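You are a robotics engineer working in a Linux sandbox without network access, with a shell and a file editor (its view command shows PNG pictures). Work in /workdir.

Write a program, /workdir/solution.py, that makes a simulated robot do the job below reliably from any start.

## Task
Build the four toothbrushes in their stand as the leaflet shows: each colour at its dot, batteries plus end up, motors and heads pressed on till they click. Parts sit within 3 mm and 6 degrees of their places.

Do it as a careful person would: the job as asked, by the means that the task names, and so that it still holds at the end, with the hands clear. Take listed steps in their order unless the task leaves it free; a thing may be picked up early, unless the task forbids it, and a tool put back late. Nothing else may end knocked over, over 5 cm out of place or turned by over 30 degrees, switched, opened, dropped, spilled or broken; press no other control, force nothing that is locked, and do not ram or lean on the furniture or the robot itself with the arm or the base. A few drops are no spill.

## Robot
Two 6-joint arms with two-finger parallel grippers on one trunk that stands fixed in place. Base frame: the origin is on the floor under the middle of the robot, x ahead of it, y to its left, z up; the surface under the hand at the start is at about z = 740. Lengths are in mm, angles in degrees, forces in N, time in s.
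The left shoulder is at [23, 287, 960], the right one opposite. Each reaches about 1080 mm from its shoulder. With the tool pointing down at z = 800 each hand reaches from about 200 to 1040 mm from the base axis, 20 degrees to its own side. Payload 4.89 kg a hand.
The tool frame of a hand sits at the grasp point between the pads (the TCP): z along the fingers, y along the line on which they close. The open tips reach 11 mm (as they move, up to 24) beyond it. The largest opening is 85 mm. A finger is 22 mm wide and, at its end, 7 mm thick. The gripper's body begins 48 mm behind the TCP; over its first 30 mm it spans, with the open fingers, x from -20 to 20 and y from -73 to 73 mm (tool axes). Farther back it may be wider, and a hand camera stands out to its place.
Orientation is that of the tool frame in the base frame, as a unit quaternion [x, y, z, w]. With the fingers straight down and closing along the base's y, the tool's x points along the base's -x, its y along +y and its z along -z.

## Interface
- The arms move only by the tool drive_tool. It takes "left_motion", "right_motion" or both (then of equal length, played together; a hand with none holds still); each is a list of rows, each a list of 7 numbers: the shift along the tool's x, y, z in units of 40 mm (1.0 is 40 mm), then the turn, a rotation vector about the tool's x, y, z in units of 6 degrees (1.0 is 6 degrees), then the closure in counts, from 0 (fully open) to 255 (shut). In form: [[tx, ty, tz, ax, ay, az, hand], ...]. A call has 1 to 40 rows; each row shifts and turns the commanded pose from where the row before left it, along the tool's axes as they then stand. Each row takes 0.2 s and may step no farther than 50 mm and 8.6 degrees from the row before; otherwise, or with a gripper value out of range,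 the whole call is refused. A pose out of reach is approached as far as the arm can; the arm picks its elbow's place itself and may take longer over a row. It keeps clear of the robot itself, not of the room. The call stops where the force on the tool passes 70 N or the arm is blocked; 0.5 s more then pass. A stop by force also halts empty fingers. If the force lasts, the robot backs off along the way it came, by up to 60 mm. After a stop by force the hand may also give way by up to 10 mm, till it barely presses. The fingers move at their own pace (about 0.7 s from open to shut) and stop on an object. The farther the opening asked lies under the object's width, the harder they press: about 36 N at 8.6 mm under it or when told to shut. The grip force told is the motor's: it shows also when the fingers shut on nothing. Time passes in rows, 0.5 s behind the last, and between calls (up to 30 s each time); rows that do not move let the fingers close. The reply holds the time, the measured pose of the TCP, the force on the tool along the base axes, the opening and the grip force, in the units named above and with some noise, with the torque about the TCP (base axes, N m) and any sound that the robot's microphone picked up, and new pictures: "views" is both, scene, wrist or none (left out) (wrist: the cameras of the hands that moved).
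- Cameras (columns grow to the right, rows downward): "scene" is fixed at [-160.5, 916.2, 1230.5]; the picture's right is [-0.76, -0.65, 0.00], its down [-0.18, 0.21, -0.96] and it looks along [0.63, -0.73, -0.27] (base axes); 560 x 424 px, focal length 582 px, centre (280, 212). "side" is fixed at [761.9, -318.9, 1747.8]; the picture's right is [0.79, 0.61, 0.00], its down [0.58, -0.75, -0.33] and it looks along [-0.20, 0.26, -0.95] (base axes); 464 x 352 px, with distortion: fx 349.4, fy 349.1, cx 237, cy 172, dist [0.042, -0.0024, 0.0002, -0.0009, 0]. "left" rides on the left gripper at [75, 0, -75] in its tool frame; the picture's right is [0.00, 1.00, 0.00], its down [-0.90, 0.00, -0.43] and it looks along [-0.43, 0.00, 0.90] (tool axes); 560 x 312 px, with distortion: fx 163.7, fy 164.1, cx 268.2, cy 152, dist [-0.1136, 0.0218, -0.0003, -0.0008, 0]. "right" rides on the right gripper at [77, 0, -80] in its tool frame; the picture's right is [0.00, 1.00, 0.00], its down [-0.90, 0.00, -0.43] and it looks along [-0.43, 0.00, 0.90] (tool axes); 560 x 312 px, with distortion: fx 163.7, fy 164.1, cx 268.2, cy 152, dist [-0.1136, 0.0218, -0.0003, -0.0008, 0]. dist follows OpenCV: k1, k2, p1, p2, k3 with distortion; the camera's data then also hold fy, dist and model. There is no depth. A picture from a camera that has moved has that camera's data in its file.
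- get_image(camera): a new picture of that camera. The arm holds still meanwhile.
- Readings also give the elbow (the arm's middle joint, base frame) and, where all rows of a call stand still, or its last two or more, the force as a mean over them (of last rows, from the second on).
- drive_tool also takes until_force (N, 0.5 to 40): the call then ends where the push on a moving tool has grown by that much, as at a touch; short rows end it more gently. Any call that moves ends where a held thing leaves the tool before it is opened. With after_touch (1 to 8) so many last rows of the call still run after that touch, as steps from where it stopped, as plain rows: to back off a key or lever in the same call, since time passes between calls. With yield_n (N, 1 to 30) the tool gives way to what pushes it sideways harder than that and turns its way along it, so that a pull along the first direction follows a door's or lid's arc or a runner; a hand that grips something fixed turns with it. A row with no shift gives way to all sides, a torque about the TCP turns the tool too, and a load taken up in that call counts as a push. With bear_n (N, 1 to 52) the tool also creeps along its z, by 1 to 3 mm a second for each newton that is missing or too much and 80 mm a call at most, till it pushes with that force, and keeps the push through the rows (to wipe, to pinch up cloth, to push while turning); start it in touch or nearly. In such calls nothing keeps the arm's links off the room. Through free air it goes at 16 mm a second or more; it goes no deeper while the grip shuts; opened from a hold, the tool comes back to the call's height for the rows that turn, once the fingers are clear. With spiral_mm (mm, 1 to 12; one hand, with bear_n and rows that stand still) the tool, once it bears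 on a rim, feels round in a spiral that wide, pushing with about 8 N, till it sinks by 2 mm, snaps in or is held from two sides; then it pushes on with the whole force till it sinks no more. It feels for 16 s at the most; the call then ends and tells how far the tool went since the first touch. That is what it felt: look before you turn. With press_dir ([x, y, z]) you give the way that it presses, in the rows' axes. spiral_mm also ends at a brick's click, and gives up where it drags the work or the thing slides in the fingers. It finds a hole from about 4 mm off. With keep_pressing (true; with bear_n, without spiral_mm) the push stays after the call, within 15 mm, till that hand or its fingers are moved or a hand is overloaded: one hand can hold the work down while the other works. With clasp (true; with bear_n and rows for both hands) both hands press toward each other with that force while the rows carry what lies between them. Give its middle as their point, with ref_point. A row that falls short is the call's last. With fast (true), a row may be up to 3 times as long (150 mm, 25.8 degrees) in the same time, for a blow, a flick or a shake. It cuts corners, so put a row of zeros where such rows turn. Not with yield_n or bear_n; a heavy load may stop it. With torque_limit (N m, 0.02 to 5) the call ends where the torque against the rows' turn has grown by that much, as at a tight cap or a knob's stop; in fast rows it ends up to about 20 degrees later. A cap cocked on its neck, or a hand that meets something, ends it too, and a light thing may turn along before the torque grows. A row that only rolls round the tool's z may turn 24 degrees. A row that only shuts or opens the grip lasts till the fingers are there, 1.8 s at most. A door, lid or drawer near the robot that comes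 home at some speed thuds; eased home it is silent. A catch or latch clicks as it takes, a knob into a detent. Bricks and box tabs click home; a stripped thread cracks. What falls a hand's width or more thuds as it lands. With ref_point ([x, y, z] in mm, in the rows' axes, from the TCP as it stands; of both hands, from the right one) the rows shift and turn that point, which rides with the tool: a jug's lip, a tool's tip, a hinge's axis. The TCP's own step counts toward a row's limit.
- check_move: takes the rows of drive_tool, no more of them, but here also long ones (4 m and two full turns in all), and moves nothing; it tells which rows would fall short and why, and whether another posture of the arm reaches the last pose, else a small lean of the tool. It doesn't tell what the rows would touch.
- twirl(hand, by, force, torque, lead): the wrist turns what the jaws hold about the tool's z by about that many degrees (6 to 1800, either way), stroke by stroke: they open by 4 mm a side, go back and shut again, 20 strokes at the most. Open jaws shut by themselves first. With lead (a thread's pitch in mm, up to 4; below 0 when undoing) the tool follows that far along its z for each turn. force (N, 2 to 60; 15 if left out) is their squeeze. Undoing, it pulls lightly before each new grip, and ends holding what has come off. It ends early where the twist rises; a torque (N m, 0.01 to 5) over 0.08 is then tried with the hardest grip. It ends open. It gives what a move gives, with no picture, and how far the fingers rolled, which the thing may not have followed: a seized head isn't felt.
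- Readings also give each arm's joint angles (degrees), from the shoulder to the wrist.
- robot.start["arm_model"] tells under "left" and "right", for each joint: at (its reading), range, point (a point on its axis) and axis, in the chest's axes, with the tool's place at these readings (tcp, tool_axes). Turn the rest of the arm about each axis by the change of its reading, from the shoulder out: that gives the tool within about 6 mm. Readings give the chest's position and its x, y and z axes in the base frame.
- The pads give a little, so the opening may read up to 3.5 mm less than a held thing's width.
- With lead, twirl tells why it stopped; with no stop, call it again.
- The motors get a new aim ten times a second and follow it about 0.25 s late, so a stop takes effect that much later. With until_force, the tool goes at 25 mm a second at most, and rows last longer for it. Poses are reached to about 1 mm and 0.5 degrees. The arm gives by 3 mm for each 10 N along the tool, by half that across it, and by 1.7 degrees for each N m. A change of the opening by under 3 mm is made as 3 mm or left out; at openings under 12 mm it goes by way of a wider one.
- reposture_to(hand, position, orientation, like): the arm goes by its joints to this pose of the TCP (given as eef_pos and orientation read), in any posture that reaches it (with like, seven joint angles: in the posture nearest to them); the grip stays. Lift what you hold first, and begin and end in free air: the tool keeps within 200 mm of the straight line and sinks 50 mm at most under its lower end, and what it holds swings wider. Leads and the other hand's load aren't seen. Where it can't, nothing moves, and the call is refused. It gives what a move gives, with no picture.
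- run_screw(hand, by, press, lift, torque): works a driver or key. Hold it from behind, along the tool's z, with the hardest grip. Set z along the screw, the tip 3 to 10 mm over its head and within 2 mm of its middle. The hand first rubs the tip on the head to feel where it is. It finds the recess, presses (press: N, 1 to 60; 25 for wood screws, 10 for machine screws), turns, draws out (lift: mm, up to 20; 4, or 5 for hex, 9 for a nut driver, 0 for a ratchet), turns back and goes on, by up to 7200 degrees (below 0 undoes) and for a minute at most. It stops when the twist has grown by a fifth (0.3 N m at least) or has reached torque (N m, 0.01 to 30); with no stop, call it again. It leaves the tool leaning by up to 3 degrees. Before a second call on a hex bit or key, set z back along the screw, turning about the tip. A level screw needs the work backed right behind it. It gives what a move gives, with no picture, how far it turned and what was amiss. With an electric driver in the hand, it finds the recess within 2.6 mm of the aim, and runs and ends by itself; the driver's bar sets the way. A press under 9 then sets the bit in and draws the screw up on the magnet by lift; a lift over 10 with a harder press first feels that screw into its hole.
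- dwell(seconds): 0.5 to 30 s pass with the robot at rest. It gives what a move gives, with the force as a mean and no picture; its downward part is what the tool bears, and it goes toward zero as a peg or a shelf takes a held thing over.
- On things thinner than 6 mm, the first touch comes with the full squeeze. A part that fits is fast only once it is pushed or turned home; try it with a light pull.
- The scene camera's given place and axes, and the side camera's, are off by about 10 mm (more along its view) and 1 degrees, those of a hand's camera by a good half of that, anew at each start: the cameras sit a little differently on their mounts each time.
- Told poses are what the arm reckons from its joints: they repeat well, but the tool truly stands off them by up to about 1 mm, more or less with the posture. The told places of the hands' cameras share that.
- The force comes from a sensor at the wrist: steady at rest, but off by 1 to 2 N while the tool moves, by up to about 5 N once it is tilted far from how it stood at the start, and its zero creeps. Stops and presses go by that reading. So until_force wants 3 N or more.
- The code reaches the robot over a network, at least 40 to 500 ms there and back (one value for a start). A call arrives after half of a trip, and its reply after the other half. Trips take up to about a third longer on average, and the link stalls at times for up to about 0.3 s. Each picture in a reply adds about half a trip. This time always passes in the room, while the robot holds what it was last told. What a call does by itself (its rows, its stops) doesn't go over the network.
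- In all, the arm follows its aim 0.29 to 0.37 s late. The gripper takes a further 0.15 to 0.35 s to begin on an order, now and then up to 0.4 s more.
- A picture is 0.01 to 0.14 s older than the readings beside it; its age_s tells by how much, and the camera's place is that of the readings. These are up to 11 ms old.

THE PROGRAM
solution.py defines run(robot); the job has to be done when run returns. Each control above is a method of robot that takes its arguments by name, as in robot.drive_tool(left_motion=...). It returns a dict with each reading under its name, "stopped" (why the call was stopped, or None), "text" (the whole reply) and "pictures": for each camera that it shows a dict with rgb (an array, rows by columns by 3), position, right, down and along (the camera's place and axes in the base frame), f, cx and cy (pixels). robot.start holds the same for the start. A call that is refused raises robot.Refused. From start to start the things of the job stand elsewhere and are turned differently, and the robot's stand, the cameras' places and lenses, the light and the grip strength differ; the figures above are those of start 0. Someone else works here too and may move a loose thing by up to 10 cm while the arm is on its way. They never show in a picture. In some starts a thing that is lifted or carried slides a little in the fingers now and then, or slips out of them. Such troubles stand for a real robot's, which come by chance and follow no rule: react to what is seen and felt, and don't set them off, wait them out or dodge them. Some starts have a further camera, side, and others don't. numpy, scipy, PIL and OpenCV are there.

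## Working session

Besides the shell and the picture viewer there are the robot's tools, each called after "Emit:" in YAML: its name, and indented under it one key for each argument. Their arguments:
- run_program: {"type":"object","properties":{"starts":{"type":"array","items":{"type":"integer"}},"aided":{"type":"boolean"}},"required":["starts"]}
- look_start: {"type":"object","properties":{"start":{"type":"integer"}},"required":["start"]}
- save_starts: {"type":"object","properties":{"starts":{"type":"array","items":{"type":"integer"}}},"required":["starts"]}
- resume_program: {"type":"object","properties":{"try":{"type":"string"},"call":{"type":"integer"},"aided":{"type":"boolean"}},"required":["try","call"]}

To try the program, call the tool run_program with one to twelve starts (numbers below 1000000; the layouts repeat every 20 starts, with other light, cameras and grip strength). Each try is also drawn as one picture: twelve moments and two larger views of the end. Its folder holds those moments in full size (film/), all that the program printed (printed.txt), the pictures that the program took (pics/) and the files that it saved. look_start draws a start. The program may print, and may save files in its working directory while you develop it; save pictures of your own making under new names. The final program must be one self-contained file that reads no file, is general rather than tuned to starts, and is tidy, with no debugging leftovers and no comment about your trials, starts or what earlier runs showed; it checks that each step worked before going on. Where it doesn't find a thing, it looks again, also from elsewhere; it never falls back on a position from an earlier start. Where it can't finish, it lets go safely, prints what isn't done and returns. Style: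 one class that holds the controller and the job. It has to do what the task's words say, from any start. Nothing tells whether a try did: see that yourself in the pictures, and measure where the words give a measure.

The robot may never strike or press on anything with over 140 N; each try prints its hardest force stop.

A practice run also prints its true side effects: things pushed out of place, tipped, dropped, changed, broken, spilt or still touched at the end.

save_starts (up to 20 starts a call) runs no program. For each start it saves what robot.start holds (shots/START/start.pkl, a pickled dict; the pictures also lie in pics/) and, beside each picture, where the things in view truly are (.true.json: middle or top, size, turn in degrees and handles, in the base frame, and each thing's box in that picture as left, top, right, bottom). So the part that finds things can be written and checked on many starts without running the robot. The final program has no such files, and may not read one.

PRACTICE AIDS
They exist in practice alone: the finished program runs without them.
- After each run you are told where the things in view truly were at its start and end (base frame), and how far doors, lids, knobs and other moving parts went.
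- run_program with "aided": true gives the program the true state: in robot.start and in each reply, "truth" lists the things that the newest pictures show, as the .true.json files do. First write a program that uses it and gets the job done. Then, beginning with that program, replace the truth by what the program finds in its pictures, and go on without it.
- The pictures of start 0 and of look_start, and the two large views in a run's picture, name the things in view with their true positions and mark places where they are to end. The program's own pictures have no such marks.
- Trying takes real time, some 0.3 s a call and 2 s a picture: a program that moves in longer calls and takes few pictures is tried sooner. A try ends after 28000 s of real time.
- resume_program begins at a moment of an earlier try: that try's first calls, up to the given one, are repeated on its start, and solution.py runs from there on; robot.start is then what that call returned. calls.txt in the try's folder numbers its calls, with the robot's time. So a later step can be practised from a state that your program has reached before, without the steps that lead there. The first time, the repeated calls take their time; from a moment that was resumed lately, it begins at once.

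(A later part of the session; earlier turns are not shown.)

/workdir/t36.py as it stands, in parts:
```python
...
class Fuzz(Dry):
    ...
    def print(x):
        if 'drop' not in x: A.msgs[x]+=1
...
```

Emit:
run_program:
  starts: [632,633,634,635,636,637,638,639]

```text
start 632: the program ran to its end; ended at 1564 s after 642 calls; force stops 0; side effects: none; picture: runs/031_start632/film.png
truly, at the start (base frame, mm): toothbrush barrel middle [692.0, 187.0, 789.0], turned 34.0 degrees; toothbrush battery middle [786.0, 275.0, 765.0], turned -63.0 degrees; toothbrush barrel middle [792.0, 193.0, 789.0], turned -114.0 degrees; toothbrush battery middle [603.0, 289.0, 765.0], turned 128.0 degrees; toothbrush barrel middle [790.0, 0.0, 789.0], turned 178.0 degrees; toothbrush battery middle [561.0, -136.0, 777.0], turned -24.0 degrees; toothbrush barrel middle [699.0, 126.0, 789.0], turned -35.0 degrees; toothbrush battery middle [566.0, -38.0, 777.0], turned -151.0 degrees; red banded motor middle [683.0, -338.0, 764.0], turned 11.0 degrees; brush head middle [609.0, -405.0, 790.0], turned -90.0 degrees; yellow banded motor middle [727.0, -465.0, 755.0], turned -113.0 degrees; brush head middle [609.0, -255.0, 790.0], turned -90.0 degrees; green banded motor middle [796.0, -256.0, 764.0], turned 113.0 degrees; brush head middle [609.0, -355.0, 790.0], turned -90.0 degrees; blue banded motor middle [850.0, -333.0, 753.0], turned -110.0 degrees; brush head middle [609.0, -305.0, 790.0], turned -90.0 degrees
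truly, at the end (base frame, mm): toothbrush barrel middle [719.0, 0.0, 797.0], turned 68.0 degrees; toothbrush battery middle [720.0, -181.0, 799.0], turned -83.0 degrees; toothbrush barrel middle [720.0, -60.0, 797.0], turned -107.0 degrees; toothbrush battery middle [720.0, 0.0, 799.0], turned 137.0 degrees; toothbrush barrel middle [720.0, -120.0, 797.0], turned -161.0 degrees; toothbrush battery middle [720.0, -120.0, 799.0], turned -42.0 degrees; toothbrush barrel middle [720.0, -180.0, 797.0], turned -20.0 degrees; toothbrush battery middle [720.0, -60.0, 799.0], turned -176.0 degrees; red banded motor middle [719.0, 0.0, 864.0], turned -90.0 degrees; brush head middle [718.0, 0.0, 918.0], turned -91.0 degrees; yellow banded motor middle [720.0, -60.0, 864.0], turned -87.0 degrees; brush head middle [718.0, -60.0, 918.0], turned -90.0 degrees; green banded motor middle [720.0, -120.0, 864.0], turned -91.0 degrees; brush head middle [718.0, -120.0, 918.0], turned -90.0 degrees; blue banded motor middle [720.0, -180.0, 864.0], turned -92.0 degrees; brush head middle [718.0, -180.0, 918.0], turned -91.0 degrees
Setback: the motor has slipped.
All four toothbrushes are built.

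start 633: the program ran to its end; ended at 1402 s after 679 calls; force stops 0; side effects: none; picture: runs/031_start633/film.png
truly, at the start (base frame, mm): toothbrush barrel middle [814.0, 37.0, 752.0], turned 86.0 degrees; toothbrush battery middle [790.0, 331.0, 747.0], turned 138.0 degrees; toothbrush barrel middle [660.0, 170.0, 789.0], turned -20.0 degrees; toothbrush battery middle [611.0, 120.0, 777.0], turned -158.0 degrees; toothbrush barrel middle [765.0, 200.0, 789.0], turned 75.0 degrees; toothbrush battery middle [543.0, -42.0, 777.0], turned 142.0 degrees; toothbrush barrel middle [795.0, 129.0, 777.0], turned -124.0 degrees; toothbrush battery middle [520.0, -169.0, 777.0], turned -119.0 degrees; red banded motor middle [736.0, -241.0, 764.0], turned 149.0 degrees; brush head middle [559.0, -355.0, 790.0], turned -90.0 degrees; yellow banded motor middle [732.0, -424.0, 752.0], turned -51.0 degrees; brush head middle [559.0, -205.0, 790.0], turned -90.0 degrees; green banded motor middle [790.0, -198.0, 753.0], turned 68.0 degrees; brush head middle [559.0, -305.0, 790.0], turned -90.0 degrees; blue banded motor middle [787.0, -295.0, 753.0], turned -122.0 degrees; brush head middle [559.0, -255.0, 790.0], turned -90.0 degrees
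truly, at the end (base frame, mm): toothbrush barrel middle [669.0, 51.0, 797.0], turned 98.0 degrees; toothbrush battery middle [669.0, -129.0, 799.0], turned 61.0 degrees; toothbrush barrel middle [669.0, -9.0, 797.0], turned -5.0 degrees; toothbrush battery middle [669.0, -9.0, 799.0], turned -140.0 degrees; toothbrush barrel middle [669.0, -69.0, 797.0], turned 73.0 degrees; toothbrush battery middle [669.0, 50.0, 799.0], turned 178.0 degrees; toothbrush barrel middle [669.0, -129.0, 797.0], turned -109.0 degrees; toothbrush battery middle [669.0, -69.0, 799.0], turned -116.0 degrees; red banded motor middle [669.0, 51.0, 864.0], turned -89.0 degrees; brush head middle [667.0, 51.0, 918.0], turned -91.0 degrees; yellow banded motor middle [669.0, -9.0, 864.0], turned -91.0 degrees; brush head middle [668.0, -9.0, 918.0], turned -91.0 degrees; green banded motor middle [669.0, -69.0, 864.0], turned -90.0 degrees; brush head middle [667.0, -69.0, 919.0], turned -89.0 degrees; blue banded motor middle [669.0, -129.0, 864.0], turned -92.0 degrees; brush head middle [667.0, -129.0, 918.0], turned -90.0 degrees
All four toothbrushes are built.

start 634: the program ran to its end; ended at 1666 s after 661 calls; force stops 0; side effects: none; picture: runs/031_start634/film.png
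truly, at the start (base frame, mm): toothbrush barrel middle [744.0, 288.0, 777.0], turned 158.0 degrees; toothbrush battery middle [515.0, 520.0, 765.0], turned -49.0 degrees; toothbrush barrel middle [718.0, 222.0, 789.0], turned 34.0 degrees; toothbrush battery middle [646.0, 478.0, 765.0], turned -166.0 degrees; toothbrush barrel middle [598.0, 315.0, 789.0], turned 123.0 degrees; toothbrush battery middle [515.0, 246.0, 777.0], turned -148.0 degrees; toothbrush barrel middle [688.0, 309.0, 789.0], turned -135.0 degrees; toothbrush battery middle [508.0, 26.0, 777.0], turned 140.0 degrees; red banded motor middle [703.0, -76.0, 764.0], turned 7.0 degrees; brush head middle [509.0, -205.0, 790.0], turned -90.0 degrees; yellow banded motor middle [671.0, -286.0, 752.0], turned 56.0 degrees; brush head middle [509.0, -55.0, 790.0], turned -90.0 degrees; green banded motor middle [577.0, -44.0, 764.0], turned 40.0 degrees; brush head middle [509.0, -155.0, 790.0], turned -90.0 degrees; blue banded motor middle [696.0, -128.0, 764.0], turned 41.0 degrees; brush head middle [509.0, -105.0, 790.0], turned -90.0 degrees
truly, at the end (base frame, mm): toothbrush barrel middle [620.0, 200.0, 797.0], turned 159.0 degrees; toothbrush battery middle [619.0, 20.0, 799.0], turned -77.0 degrees; toothbrush barrel middle [619.0, 139.0, 797.0], turned 37.0 degrees; toothbrush battery middle [619.0, 140.0, 799.0], turned 178.0 degrees; toothbrush barrel middle [619.0, 80.0, 797.0], turned 123.0 degrees; toothbrush battery middle [619.0, 200.0, 799.0], turned -155.0 degrees; toothbrush barrel middle [620.0, 20.0, 797.0], turned -132.0 degrees; toothbrush battery middle [619.0, 80.0, 799.0], turned 169.0 degrees; red banded motor middle [620.0, 200.0, 864.0], turned -89.0 degrees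; brush head middle [618.0, 200.0, 918.0], turned -91.0 degrees; yellow banded motor middle [619.0, 139.0, 864.0], turned -90.0 degrees; brush head middle [618.0, 139.0, 918.0], turned -90.0 degrees; green banded motor middle [619.0, 80.0, 864.0], turned -89.0 degrees; brush head middle [618.0, 80.0, 918.0], turned -91.0 degrees; blue banded motor middle [620.0, 20.0, 864.0], turned -87.0 degrees; brush head middle [618.0, 19.0, 918.0], turned -90.0 degrees
Setback: the green motor has moved.
Setback: the green motor is not where it was.
All four toothbrushes are built.

start 635: the program ran to its end; ended at 1433 s after 674 calls; force stops 0; side effects: none; picture: runs/031_start635/film.png
truly, at the start (base frame, mm): toothbrush barrel middle [742.0, 98.0, 789.0], turned -113.0 degrees; toothbrush battery middle [493.0, 306.0, 777.0], turned 116.0 degrees; toothbrush barrel middle [811.0, 287.0, 752.0], turned 87.0 degrees; toothbrush battery middle [488.0, 118.0, 777.0], turned -100.0 degrees; toothbrush barrel middle [821.0, 192.0, 752.0], turned 91.0 degrees; toothbrush battery middle [569.0, -13.0, 777.0], turned 91.0 degrees; toothbrush barrel middle [634.0, 190.0, 789.0], turned 165.0 degrees; toothbrush battery middle [529.0, 216.0, 777.0], turned 14.0 degrees; red banded motor middle [731.0, -170.0, 764.0], turned 175.0 degrees; brush head middle [559.0, -305.0, 790.0], turned -90.0 degrees; yellow banded motor middle [717.0, -359.0, 753.0], turned 19.0 degrees; brush head middle [559.0, -155.0, 790.0], turned -90.0 degrees; green banded motor middle [618.0, -144.0, 764.0], turned 74.0 degrees; brush head middle [559.0, -255.0, 790.0], turned -90.0 degrees; blue banded motor middle [799.0, -289.0, 752.0], turned 0.0 degrees; brush head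 middle [559.0, -205.0, 790.0], turned -90.0 degrees
truly, at the end (base frame, mm): toothbrush barrel middle [669.0, 101.0, 797.0], turned -99.0 degrees; toothbrush battery middle [669.0, -79.0, 799.0], turned 118.0 degrees; toothbrush barrel middle [670.0, 40.0, 797.0], turned 68.0 degrees; toothbrush battery middle [669.0, -20.0, 799.0], turned -83.0 degrees; toothbrush barrel middle [669.0, -20.0, 797.0], turned 71.0 degrees; toothbrush battery middle [669.0, 101.0, 799.0], turned 113.0 degrees; toothbrush barrel middle [669.0, -79.0, 797.0], turned -180.0 degrees; toothbrush battery middle [669.0, 40.0, 799.0], turned 26.0 degrees; red banded motor middle [669.0, 101.0, 864.0], turned -90.0 degrees; brush head middle [667.0, 101.0, 918.0], turned -90.0 degrees; yellow banded motor middle [670.0, 40.0, 864.0], turned -89.0 degrees; brush head middle [668.0, 40.0, 918.0], turned -91.0 degrees; green banded motor middle [669.0, -20.0, 864.0], turned -88.0 degrees; brush head middle [667.0, -20.0, 918.0], turned -90.0 degrees; blue banded motor middle [669.0, -79.0, 864.0], turned -90.0 degrees; brush head middle [668.0, -79.0, 918.0], turned -90.0 degrees
All four toothbrushes are built.

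start 636: the program ran to its end; ended at 1324 s after 644 calls; force stops 0; side effects: none; picture: runs/031_start636/film.png
truly, at the start (base frame, mm): toothbrush barrel middle [856.0, -98.0, 789.0], turned 37.0 degrees; toothbrush battery middle [544.0, 174.0, 747.0], turned 90.0 degrees; toothbrush barrel middle [846.0, -18.0, 789.0], turned 113.0 degrees; toothbrush battery middle [642.0, -116.0, 777.0], turned -67.0 degrees; toothbrush barrel middle [861.0, -199.0, 789.0], turned -105.0 degrees; toothbrush battery middle [592.0, 81.0, 777.0], turned -26.0 degrees; toothbrush barrel middle [885.0, 148.0, 778.0], turned -12.0 degrees; toothbrush battery middle [724.0, 172.0, 777.0], turned 163.0 degrees; red banded motor middle [763.0, -307.0, 764.0], turned 61.0 degrees; brush head middle [659.0, -405.0, 790.0], turned -90.0 degrees; yellow banded motor middle [850.0, -471.0, 752.0], turned -79.0 degrees; brush head middle [659.0, -255.0, 790.0], turned -90.0 degrees; green banded motor middle [853.0, -279.0, 764.0], turned -68.0 degrees; brush head middle [659.0, -355.0, 790.0], turned -90.0 degrees; blue banded motor middle [762.0, -370.0, 766.0], turned 139.0 degrees; brush head middle [659.0, -305.0, 790.0], turned -90.0 degrees
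truly, at the end (base frame, mm): toothbrush barrel middle [769.0, 0.0, 797.0], turned 22.0 degrees; toothbrush battery middle [770.0, -180.0, 799.0], turned 168.0 degrees; toothbrush barrel middle [770.0, -60.0, 797.0], turned 98.0 degrees; toothbrush battery middle [769.0, 0.0, 799.0], turned -79.0 degrees; toothbrush barrel middle [769.0, -119.0, 797.0], turned -106.0 degrees; toothbrush battery middle [769.0, -119.0, 799.0], turned -61.0 degrees; toothbrush barrel middle [770.0, -180.0, 797.0], turned -11.0 degrees; toothbrush battery middle [770.0, -59.0, 799.0], turned 136.0 degrees; red banded motor middle [769.0, 0.0, 864.0], turned -89.0 degrees; brush head middle [767.0, 0.0, 918.0], turned -91.0 degrees; yellow banded motor middle [770.0, -60.0, 864.0], turned -89.0 degrees; brush head middle [768.0, -60.0, 918.0], turned -91.0 degrees; green banded motor middle [769.0, -119.0, 864.0], turned -91.0 degrees; brush head middle [767.0, -119.0, 918.0], turned -91.0 degrees; blue banded motor middle [770.0, -180.0, 864.0], turned -92.0 degrees; brush head middle [768.0, -180.0, 918.0], turned -90.0 degrees
All four toothbrushes are built.

start 637: the program ran to its end; ended at 1606 s after 670 calls; force stops 0; side effects: none; picture: runs/031_start637/film.png
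truly, at the start (base frame, mm): toothbrush barrel middle [723.0, 19.0, 752.0], turned 93.0 degrees; toothbrush battery middle [419.0, 369.0, 777.0], turned 122.0 degrees; toothbrush barrel middle [640.0, 244.0, 789.0], turned 84.0 degrees; toothbrush battery middle [671.0, 436.0, 765.0], turned -87.0 degrees; toothbrush barrel middle [652.0, 83.0, 789.0], turned 133.0 degrees; toothbrush battery middle [489.0, 245.0, 777.0], turned -136.0 degrees; toothbrush barrel middle [695.0, 105.0, 777.0], turned 98.0 degrees; toothbrush battery middle [491.0, -34.0, 777.0], turned -138.0 degrees; red banded motor middle [692.0, -141.0, 752.0], turned -95.0 degrees; brush head middle [459.0, -255.0, 790.0], turned -90.0 degrees; yellow banded motor middle [690.0, -277.0, 753.0], turned 42.0 degrees; brush head middle [459.0, -105.0, 790.0], turned -90.0 degrees; green banded motor middle [540.0, -103.0, 764.0], turned -23.0 degrees; brush head middle [459.0, -205.0, 790.0], turned -90.0 degrees; blue banded motor middle [750.0, -200.0, 752.0], turned 28.0 degrees; brush head middle [459.0, -155.0, 790.0], turned -90.0 degrees
truly, at the end (base frame, mm): toothbrush barrel middle [570.0, 149.0, 797.0], turned 128.0 degrees; toothbrush battery middle [569.0, 30.0, 799.0], turned 107.0 degrees; toothbrush barrel middle [569.0, 89.0, 797.0], turned 86.0 degrees; toothbrush battery middle [570.0, -30.0, 799.0], turned -96.0 degrees; toothbrush barrel middle [570.0, 29.0, 797.0], turned 117.0 degrees; toothbrush battery middle [570.0, 150.0, 799.0], turned -132.0 degrees; toothbrush barrel middle [570.0, -29.0, 797.0], turned 102.0 degrees; toothbrush battery middle [570.0, 90.0, 799.0], turned -103.0 degrees; red banded motor middle [570.0, 149.0, 864.0], turned -91.0 degrees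; brush head middle [568.0, 149.0, 918.0], turned -91.0 degrees; yellow banded motor middle [569.0, 89.0, 864.0], turned -89.0 degrees; brush head middle [568.0, 89.0, 918.0], turned -90.0 degrees; green banded motor middle [570.0, 29.0, 864.0], turned -90.0 degrees; brush head middle [568.0, 30.0, 918.0], turned -91.0 degrees; blue banded motor middle [570.0, -29.0, 864.0], turned -87.0 degrees; brush head middle [568.0, -29.0, 918.0], turned -91.0 degrees
Setback: something is in the way of the fingers.
Setback: something is in the way of the fingers.
All four toothbrushes are built.

start 638: the program ran to its end; ended at 1173 s after 586 calls; force stops 0; side effects: none; picture: runs/031_start638/film.png
truly, at the start (base frame, mm): toothbrush barrel middle [750.0, 283.0, 789.0], turned -91.0 degrees; toothbrush battery middle [486.0, 128.0, 777.0], turned 137.0 degrees; toothbrush barrel middle [790.0, 143.0, 777.0], turned -173.0 degrees; toothbrush battery middle [580.0, 414.0, 765.0], turned 119.0 degrees; toothbrush barrel middle [737.0, 216.0, 789.0], turned 106.0 degrees; toothbrush battery middle [596.0, 245.0, 777.0], turned -63.0 degrees; toothbrush barrel middle [656.0, 196.0, 789.0], turned 17.0 degrees; toothbrush battery middle [472.0, 328.0, 777.0], turned -74.0 degrees; red banded motor middle [788.0, -218.0, 753.0], turned -64.0 degrees; brush head middle [559.0, -305.0, 790.0], turned -90.0 degrees; yellow banded motor middle [715.0, -455.0, 752.0], turned 59.0 degrees; brush head middle [559.0, -155.0, 790.0], turned -90.0 degrees; green banded motor middle [696.0, -155.0, 794.0], turned -90.0 degrees; brush head middle [559.0, -255.0, 790.0], turned -90.0 degrees; blue banded motor middle [765.0, -280.0, 764.0], turned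 -30.0 degrees; brush head middle [559.0, -205.0, 790.0], turned -90.0 degrees
truly, at the end (base frame, mm): toothbrush barrel middle [669.0, 101.0, 797.0], turned -86.0 degrees; toothbrush battery middle [669.0, 40.0, 799.0], turned 156.0 degrees; toothbrush barrel middle [670.0, 40.0, 797.0], turned -157.0 degrees; toothbrush battery middle [670.0, -80.0, 799.0], turned 91.0 degrees; toothbrush barrel middle [669.0, -21.0, 797.0], turned 107.0 degrees; toothbrush battery middle [670.0, 101.0, 799.0], turned -59.0 degrees; toothbrush barrel middle [669.0, -80.0, 797.0], turned 34.0 degrees; toothbrush battery middle [670.0, -21.0, 799.0], turned -79.0 degrees; red banded motor middle [669.0, 101.0, 864.0], turned -91.0 degrees; brush head middle [668.0, 101.0, 918.0], turned -90.0 degrees; yellow banded motor middle [670.0, 40.0, 864.0], turned -91.0 degrees; brush head middle [668.0, 40.0, 918.0], turned -91.0 degrees; green banded motor middle [669.0, -21.0, 864.0], turned -88.0 degrees; brush head middle [668.0, -20.0, 918.0], turned -90.0 degrees; blue banded motor middle [669.0, -80.0, 864.0], turned -89.0 degrees; brush head middle [668.0, -79.0, 918.0], turned -91.0 degrees
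All four toothbrushes are built.

start 639: the program ran to its end; ended at 1246 s after 641 calls; force stops 0; side effects: none; picture: runs/031_start639/film.png
truly, at the start (base frame, mm): toothbrush barrel middle [787.0, 88.0, 777.0], turned -58.0 degrees; toothbrush battery middle [578.0, -111.0, 777.0], turned 144.0 degrees; toothbrush barrel middle [828.0, 224.0, 752.0], turned -88.0 degrees; toothbrush battery middle [653.0, 318.0, 765.0], turned 107.0 degrees; toothbrush barrel middle [792.0, -206.0, 777.0], turned -58.0 degrees; toothbrush battery middle [516.0, 213.0, 777.0], turned 109.0 degrees; toothbrush barrel middle [745.0, 144.0, 789.0], turned 79.0 degrees; toothbrush battery middle [607.0, 309.0, 765.0], turned -178.0 degrees; red banded motor middle [748.0, -296.0, 764.0], turned 151.0 degrees; brush head middle [559.0, -405.0, 790.0], turned -90.0 degrees; yellow banded motor middle [730.0, -492.0, 752.0], turned 138.0 degrees; brush head middle [559.0, -255.0, 790.0], turned -90.0 degrees; green banded motor middle [626.0, -262.0, 764.0], turned 0.0 degrees; brush head middle [559.0, -355.0, 790.0], turned -90.0 degrees; blue banded motor middle [804.0, -360.0, 752.0], turned 28.0 degrees; brush head middle [559.0, -305.0, 790.0], turned -90.0 degrees
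truly, at the end (base frame, mm): toothbrush barrel middle [669.0, 0.0, 797.0], turned -42.0 degrees; toothbrush battery middle [669.0, 0.0, 799.0], turned 133.0 degrees; toothbrush barrel middle [669.0, -59.0, 797.0], turned -176.0 degrees; toothbrush battery middle [670.0, -180.0, 799.0], turned 104.0 degrees; toothbrush barrel middle [669.0, -120.0, 797.0], turned -59.0 degrees; toothbrush battery middle [669.0, -121.0, 799.0], turned 119.0 degrees; toothbrush barrel middle [669.0, -180.0, 797.0], turned 94.0 degrees; toothbrush battery middle [669.0, -59.0, 799.0], turned -176.0 degrees; red banded motor middle [669.0, 0.0, 864.0], turned -91.0 degrees; brush head middle [667.0, 0.0, 918.0], turned -91.0 degrees; yellow banded motor middle [669.0, -59.0, 864.0], turned -90.0 degrees; brush head middle [668.0, -59.0, 918.0], turned -90.0 degrees; green banded motor middle [669.0, -120.0, 864.0], turned -90.0 degrees; brush head middle [667.0, -120.0, 918.0], turned -92.0 degrees; blue banded motor middle [669.0, -180.0, 864.0], turned -90.0 degrees; brush head middle [668.0, -180.0, 918.0], turned -91.0 degrees
All four toothbrushes are built.
```

```bash
cd /workdir && md5sum solution.py bak/final_030.py && cat t30.py && echo ------- && cat t27.py && ls runs | tail -10 && ls runs/031_start637 | head -20
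```

```text
f6e3389b70798eff5b2d756cf60038e8  solution.py
f6e3389b70798eff5b2d756cf60038e8  bak/final_030.py
# check final-build runs from their own pictures: battery ends in the barrels, finished brushes.  t27.py out run start:x:y ...
import glob,sys,json
exec(''.join(open(f).read() for f in sorted(glob.glob('/workdir/src/[a-e]_*.py'))))
rows=[]
for arg in sys.argv[3:]:
    n,x,y=map(int,arg.split(':')); V=[]
    for f in sorted(glob.glob(f'runs/{sys.argv[2]}_start{n}/pics/*.json')):
        if '/000_' in f: continue
        d=json.load(open(f)); d['rgb']=cv2.imread(f[:-5]+'.png'); v=make_view(d); v.hand='left' if 'left' in f else 'right'; V.append(v)
    dots=DOTS+[x,y-90,752]
    for h in HANDS:
        W=[v for v in V[:32] if v.hand==h]; S=[]
        for v in W[:9]:
            D=find_dots(v)
            if D is not None: S+=[(v,k,p) for k,p in enumerate(dot_centre(v,q) for q in D) if p is not None]
        cal=adjust(S,np.r_[np.zeros(6),x,y-90,752,0])[0]
        for v in V:
            if v.hand==h: place_view(v,cal)
    T=[]
    for i,v in enumerate(V):
        Rc=np.array([[0,1,0],[-.9,0,-.43],[-.43,0,.9]]).T; A=v.R@Rc.T; tcp=v.p-A@CAMERA
        if i<48 or A[2,2]>-.9 or not 75<tcp[2]<125 or i>.58*len(V): continue
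        foot=np.r_[tcp[:2],0]; foot[2]=ground(foot[None].astype(float))[0]
        if abs(tcp[2]-foot[2]-105)>22 or tcp[0]>-50 and abs(tcp[1])<130: continue
        col=sample(v.rgb,project(v,foot+np.outer([8,16,24,38,44],UP)+6*unit((v.p-foot)*[1,1,0]))).astype(float)
        if np.ptp(col,axis=1).max()>45 and (np.ptp(col,axis=1)/(col.max(1)+1)).max()>1: continue
        c=cv2.resize(cv2.getRectSubPix(v.rgb,(56,78),tuple(map(float,project(v,foot+30*UP)))),(80,112),interpolation=cv2.INTER_CUBIC); cv2.putText(c,str(i),(52,108),0,.35,(255,0,255),1); T.append(c)
    t=np.hstack(T[:7]+[np.zeros((112,80,3),np.uint8)]*max(7-len(T),0)); cv2.putText(t,str(n),(2,12),0,.45,(255,0,255),1); rows.append(t)
rows+=[np.zeros_like(rows[0])]*(-len(rows)%2)
cv2.imwrite(sys.argv[1],np.vstack([np.hstack(rows[k:k+2]) for k in range(0,len(rows),2)]))
-------
# check final-build runs from their own pictures: battery ends in the barrels, finished brushes.  t27.py out run start:x:y ...
import glob,sys,json
exec(''.join(open(f).read() for f in sorted(glob.glob('/workdir/src/[a-e]_*.py'))))
rows=[]
for arg in sys.argv[3:]:
    n,x,y=map(int,arg.split(':')); V=[]
    for f in sorted(glob.glob(f'runs/{sys.argv[2]}_start{n}/pics/*.json')):
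        if '/000_' in f: continue
        d=json.load(open(f)); d['rgb']=cv2.imread(f[:-5]+'.png'); v=make_view(d); v.hand='left' if 'left' in f else 'right'; V.append(v)
    dots=DOTS+[x,y-90,752]
    for h in HANDS:
        W=[v for v in V[:32] if v.hand==h]; S=[]
        for v in W[:9]:
            D=find_dots(v)
            if D is not None: S+=[(v,k,p) for k,p in enumerate(dot_centre(v,q) for q in D) if p is not None]
        cal=adjust(S,np.r_[np.zeros(6),x,y-90,752,0])[0]
        for v in V:
            if v.hand==h: place_view(v,cal)
    tiles=[]
    for hole in HOLES:
        top=np.r_[hole[:2],83]; best=(-9e9,None)
        for v in V[int(.3*len(V)):int(.8*len(V))]:
            e=unit(v.p-top)[2]; dist=np.linalg.norm(v.p-top); u=project(v,top)
            if e<.7 or dist>260 or not in_frame(v,u,20): continue
            ring=sample(v.rgb,project(v,top+9.7*heading(np.arange(0,360,30)))).astype(float)
            far=unit((top-v.p)*[1,1,0]); c=sample(v.rgb,project(v,top-11*UP+3.5*far+1.5*heading(np.arange(0,360,60)))).astype(float)
            sat=(np.ptp(ring,axis=1)/(ring.max(1)+1))
            s=c.min(1).mean()/(ring.max(1).mean()+1)*(np.sort(sat)[1]>.3)*e**2*(150/dist)**.7
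            if s>best[0]: best=(s,v)
        v=best[1]; r=int(20*v.focal[0]/((top-v.p)@v.R[:,2]))+1
        tiles.append(cv2.resize(cv2.getRectSubPix(v.rgb,(2*r,2*r),tuple(map(float,project(v,top)))),(100,100),interpolation=cv2.INTER_CUBIC))
    im=cv2.imread(sorted(glob.glob(f'runs/{sys.argv[2]}_start{n}/film/*.png'))[-1]); sc=make_view(dict(json.load(open(f'runs/{sys.argv[2]}_start{n}/pics/000_scene.json')),rgb=im))
    u=project(sc,np.array([x,y-90,852.]))*im.shape[1]/560; r=int(65*im.shape[1]/560)
    tiles.append(cv2.resize(cv2.getRectSubPix(im,(2*r,2*r),tuple(map(float,u))),(200,200),interpolation=cv2.INTER_CUBIC))
    t=np.hstack([np.vstack([np.hstack(tiles[:2]),np.hstack(tiles[2:4])]),tiles[4]]); cv2.putText(t,str(n),(203,14),0,.5,(0,255,255),1); rows.append(t)
rows+=[np.zeros_like(rows[0])]*(-len(rows)%3)
cv2.imwrite(sys.argv[1],np.vstack([np.hstack(rows[k:k+3]) for k in range(0,len(rows),3)]))
030_start630
030_start631
031_start632
031_start633
031_start634
031_start635
031_start636
031_start637
031_start638
031_start639
calls.txt
film
film.png
pics
printed.txt
solution.py
```

View /workdir/runs/031_start637/film.png

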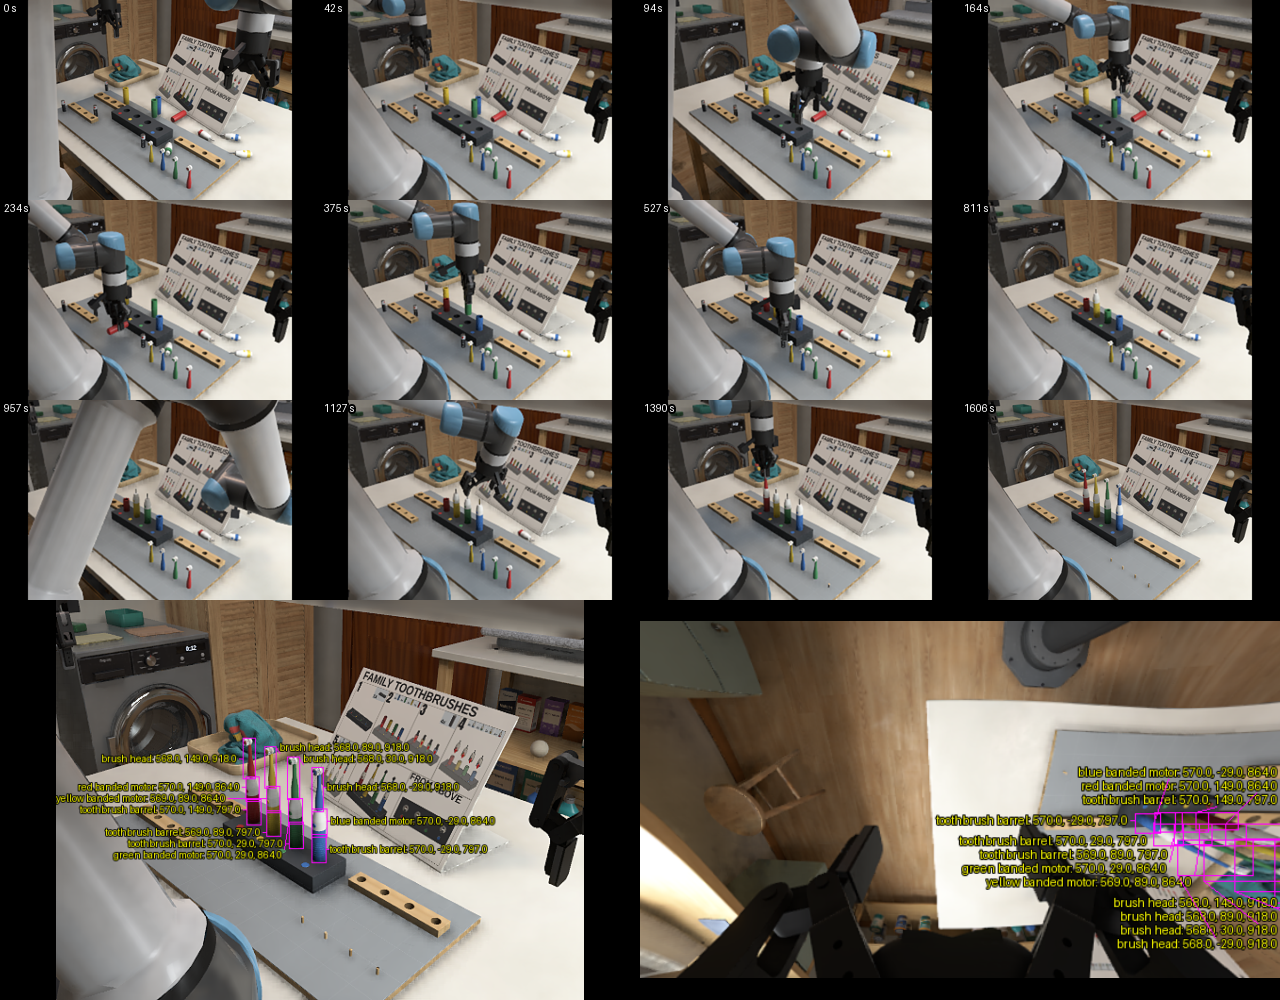

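```bash
cd /workdir && A="632:720:0 633:669:51 634:619:200 635:669:101 636:770:0 637:570:150 638:669:101 639:669:0" && (python3 t27.py v/a.png 031 $A & python3 t30.py v/b.png 031 $A & wait) 2>&1 | tail -5; python3 -c "
import cv2
for f in 'ab': print(cv2.imread(f'v/{f}.png').shape)"; echo; grep -n "in the way" solution.py; head -5 runs/031_start637/calls.txt | cut -c1-250; cat runs/031_start637/printed.txt
```

```text
(600, 1200, 3)
(448, 1120, 3)

1204:        """Poses that lead through stations over everything in the way, or None. The wrist never wraps round."""
1564:        """Whether a lying part can be taken in the way that suits standing it up best."""
1599:            raise RuntimeError('something is in the way of the fingers')
1605:                raise RuntimeError('something is in the way of the fingers')
1 3.4 s drive_tool
2 6.2 s drive_tool
3 6.5 s get_image
4 9.4 s drive_tool
5 9.7 s get_image
Setback: something is in the way of the fingers.
Setback: something is in the way of the fingers.
All four toothbrushes are built.
```

View /workdir/v/a.png

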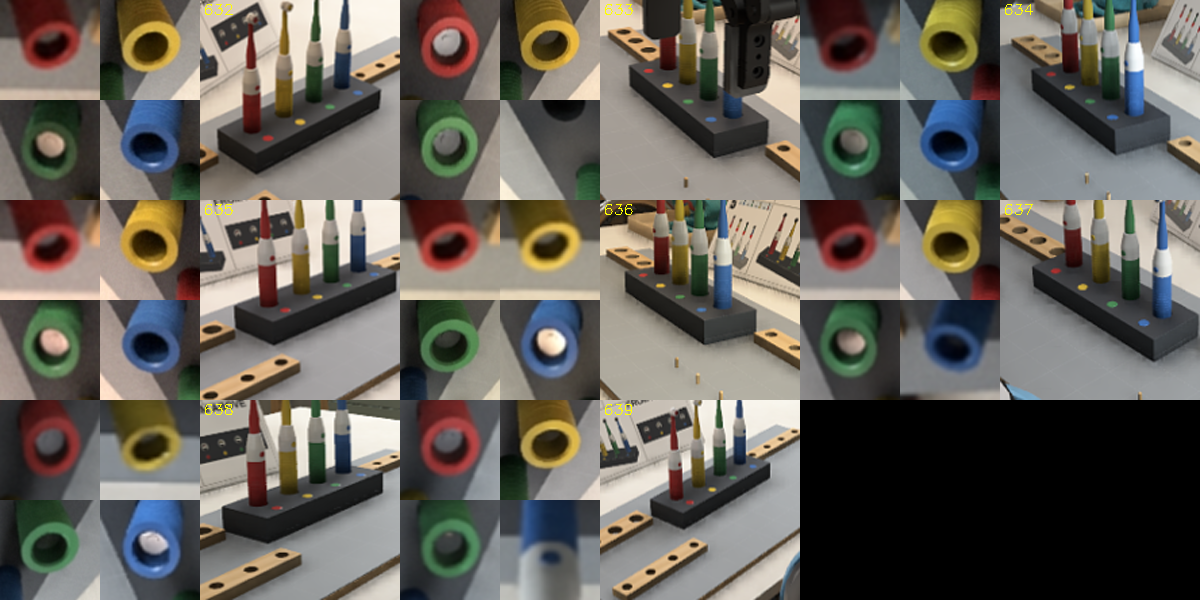

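View /workdir/v/b.png

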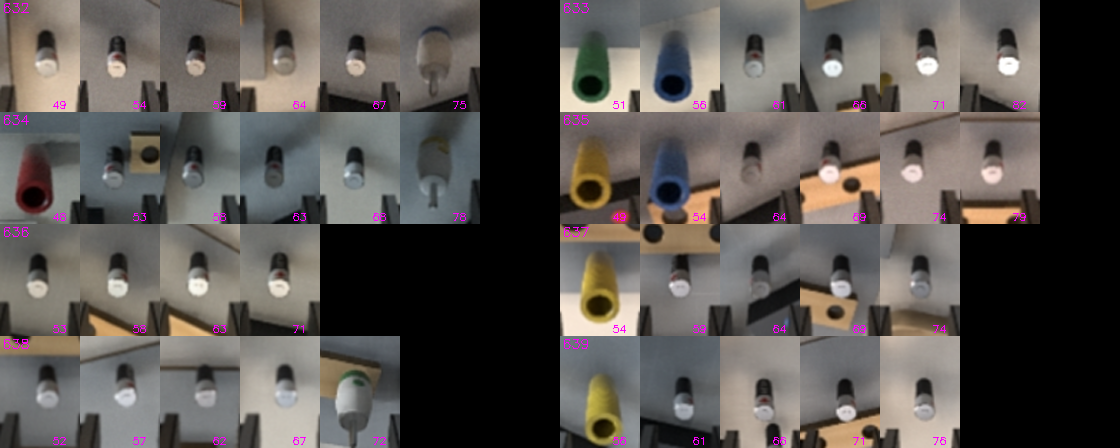

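```bash
cd /workdir && sed -n 1575,1630p solution.py
```

```text
    def plan(self, key, fit):
        """The next move of a part: into its place if it is to be fitted, else stood up, else laid elsewhere."""
        part, obstacles, plan = self.parts[key], self.obstacles(key), NO_PLAN
        if fit and tilt(part) < 1 and (part.facing is not None or part.kind not in MARKS):
            plan = self.plan_fitting(key)
            if plan.goal:
                return plan
        spots = self.landings(key, middle(part))
        erecting = [*(top_grasps(part) if tilt(part) < 50 else []), *side_grasps(part, ERECTING)]
        laying = [(merit - 2.5, place, axes) for merit, place, axes in side_grasps(part, LAYING)]
        laying += [(merit - 7, place, axes) for merit, place, axes in end_grasps(part) if axes[2, 2] < -0.9]
        for grasps, upright in ((erecting, True), (laying, False)):
            plan = self.choose(key, grasps, lambda hand, load: self.setting_down(hand, load, upright, spots, obstacles),
                               plan)
        return plan

    # ------------------------------------------------------------ handling

    def take(self, key, plan):
        """Close the fingers on a part, after a last look from just over it."""
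        hand, part, out = plan.hand, self.parts[key], way_out(plan.axes)
        self.failed_grasps.append(plan)
        self.travel(hand, plan.place + APPROACH * out, plan.axes, plan.opening)
        if self.slide(hand, plan.place + APPROACH * out, step=5, until_force=5):
            raise RuntimeError('something is in the way of the fingers')
        if not mounted(part) and has_moved(part, behind([self.read(self.shoot(hand))], self.around(key))):
            raise RuntimeError(f'the {key[1]} {key[0]} has moved')
        bias = self.aim(hand)[0] - self.pose(hand)[0]
        if self.slide(hand, plan.place + 0.7 * bias, step=4, until_force=4):
            if (self.pose(hand)[0] - plan.place) @ out > 2:
                raise RuntimeError('something is in the way of the fingers')
        self.grip(hand, 0)
        load = in_grip(part, *self.pose(hand))
        if abs(self.width(hand) - grip_width(load)) > (4 if by_ends(load) else 2.6):
            self.grip(hand, plan.opening)
            raise RuntimeError(f'the fingers missed the {key[1]} {key[0]}')
        self.failed_grasps.pop()
        hand.key, hand.width, hand.load, hand.docked = key, self.width(hand), load, mounted(part)
        del self.parts[key]

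    def let_go(self, hand, margin):
        """Open the fingers by a margin and draw them clear of the part."""
        self.parts[hand.key], width, hand.load = self.held(hand), grip_width(hand.load), None
        self.grip(hand, min(width + margin, OPEN))
        self.rise(hand, APPROACH)

    def put_down(self, hand, goal):
        """Set the load down on the board, by touch. One that has slid in the fingers touches early."""
        place, axes = (upright_pose if goal.upright else lying_pose)(hand.load, goal.spot, goal.yaw)
        self.travel(hand, place, axes)
        if not self.slide(hand, place + 8 * UP, step=5, until_force=4):
            self.slide(hand, place - 8 * UP, step=1.6, until_force=3)
        if self.pose(hand)[0][2] > place[2] + 38:
            self.taken_spots.append(goal.spot)
            raise RuntimeError('the spot is not free')
        self.let_go(hand, 12)
```

```bash
cd /workdir && cmp solution.py runs/031_start639/solution.py && cmp solution.py runs/030_start620/solution.py && echo "same file as in the last 20 tries"; python3 -m py_compile solution.py && echo compiles; grep -nE "^(import|from|class) |^def run" solution.py; echo "--- suspicious:"; grep -nEi "open\(|pickle|imread|imwrite|np\.load|np\.save|truth|aided|debug|TODO|trial|earlier run|start [0-9]" solution.py; echo "--- prints:"; grep -n "print(" solution.py; echo "--- setbacks:"; grep -H -v "^All four" runs/03[01]_start6*/printed.txt
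```

```text
same file as in the last 20 tries
compiles
6:from collections import Counter
7:from functools import lru_cache
8:from itertools import product
9:from types import SimpleNamespace as Record
11:import cv2
12:import numpy as np
13:from scipy import ndimage
14:from scipy.optimize import least_squares, linear_sum_assignment
15:from scipy.spatial.distance import cdist
16:from scipy.spatial.transform import Rotation
1072:class Assembler:
1859:def run(robot):
--- suspicious:
--- prints:
1761:                print(f'Setback: {setback}.')
1842:                print(f'Setback: {setback}.')
1854:            print(f'Stopped: {setback}.')
1856:        print(f'Not fitted: {", ".join(missing)}.' if missing else 'All four toothbrushes are built.')
--- setbacks:
runs/030_start623/printed.txt:Setback: something is in the way of the fingers.
runs/030_start623/printed.txt:Setback: something is in the way of the fingers.
runs/030_start624/printed.txt:Setback: the motor has slipped.
runs/030_start624/printed.txt:Setback: the yellow motor has moved.
runs/030_start625/printed.txt:Setback: the barrel has slipped.
runs/031_start632/printed.txt:Setback: the motor has slipped.
runs/031_start634/printed.txt:Setback: the green motor has moved.
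runs/031_start634/printed.txt:Setback: the green motor is not where it was.
runs/031_start637/printed.txt:Setback: something is in the way of the fingers.
runs/031_start637/printed.txt:Setback: something is in the way of the fingers.
```

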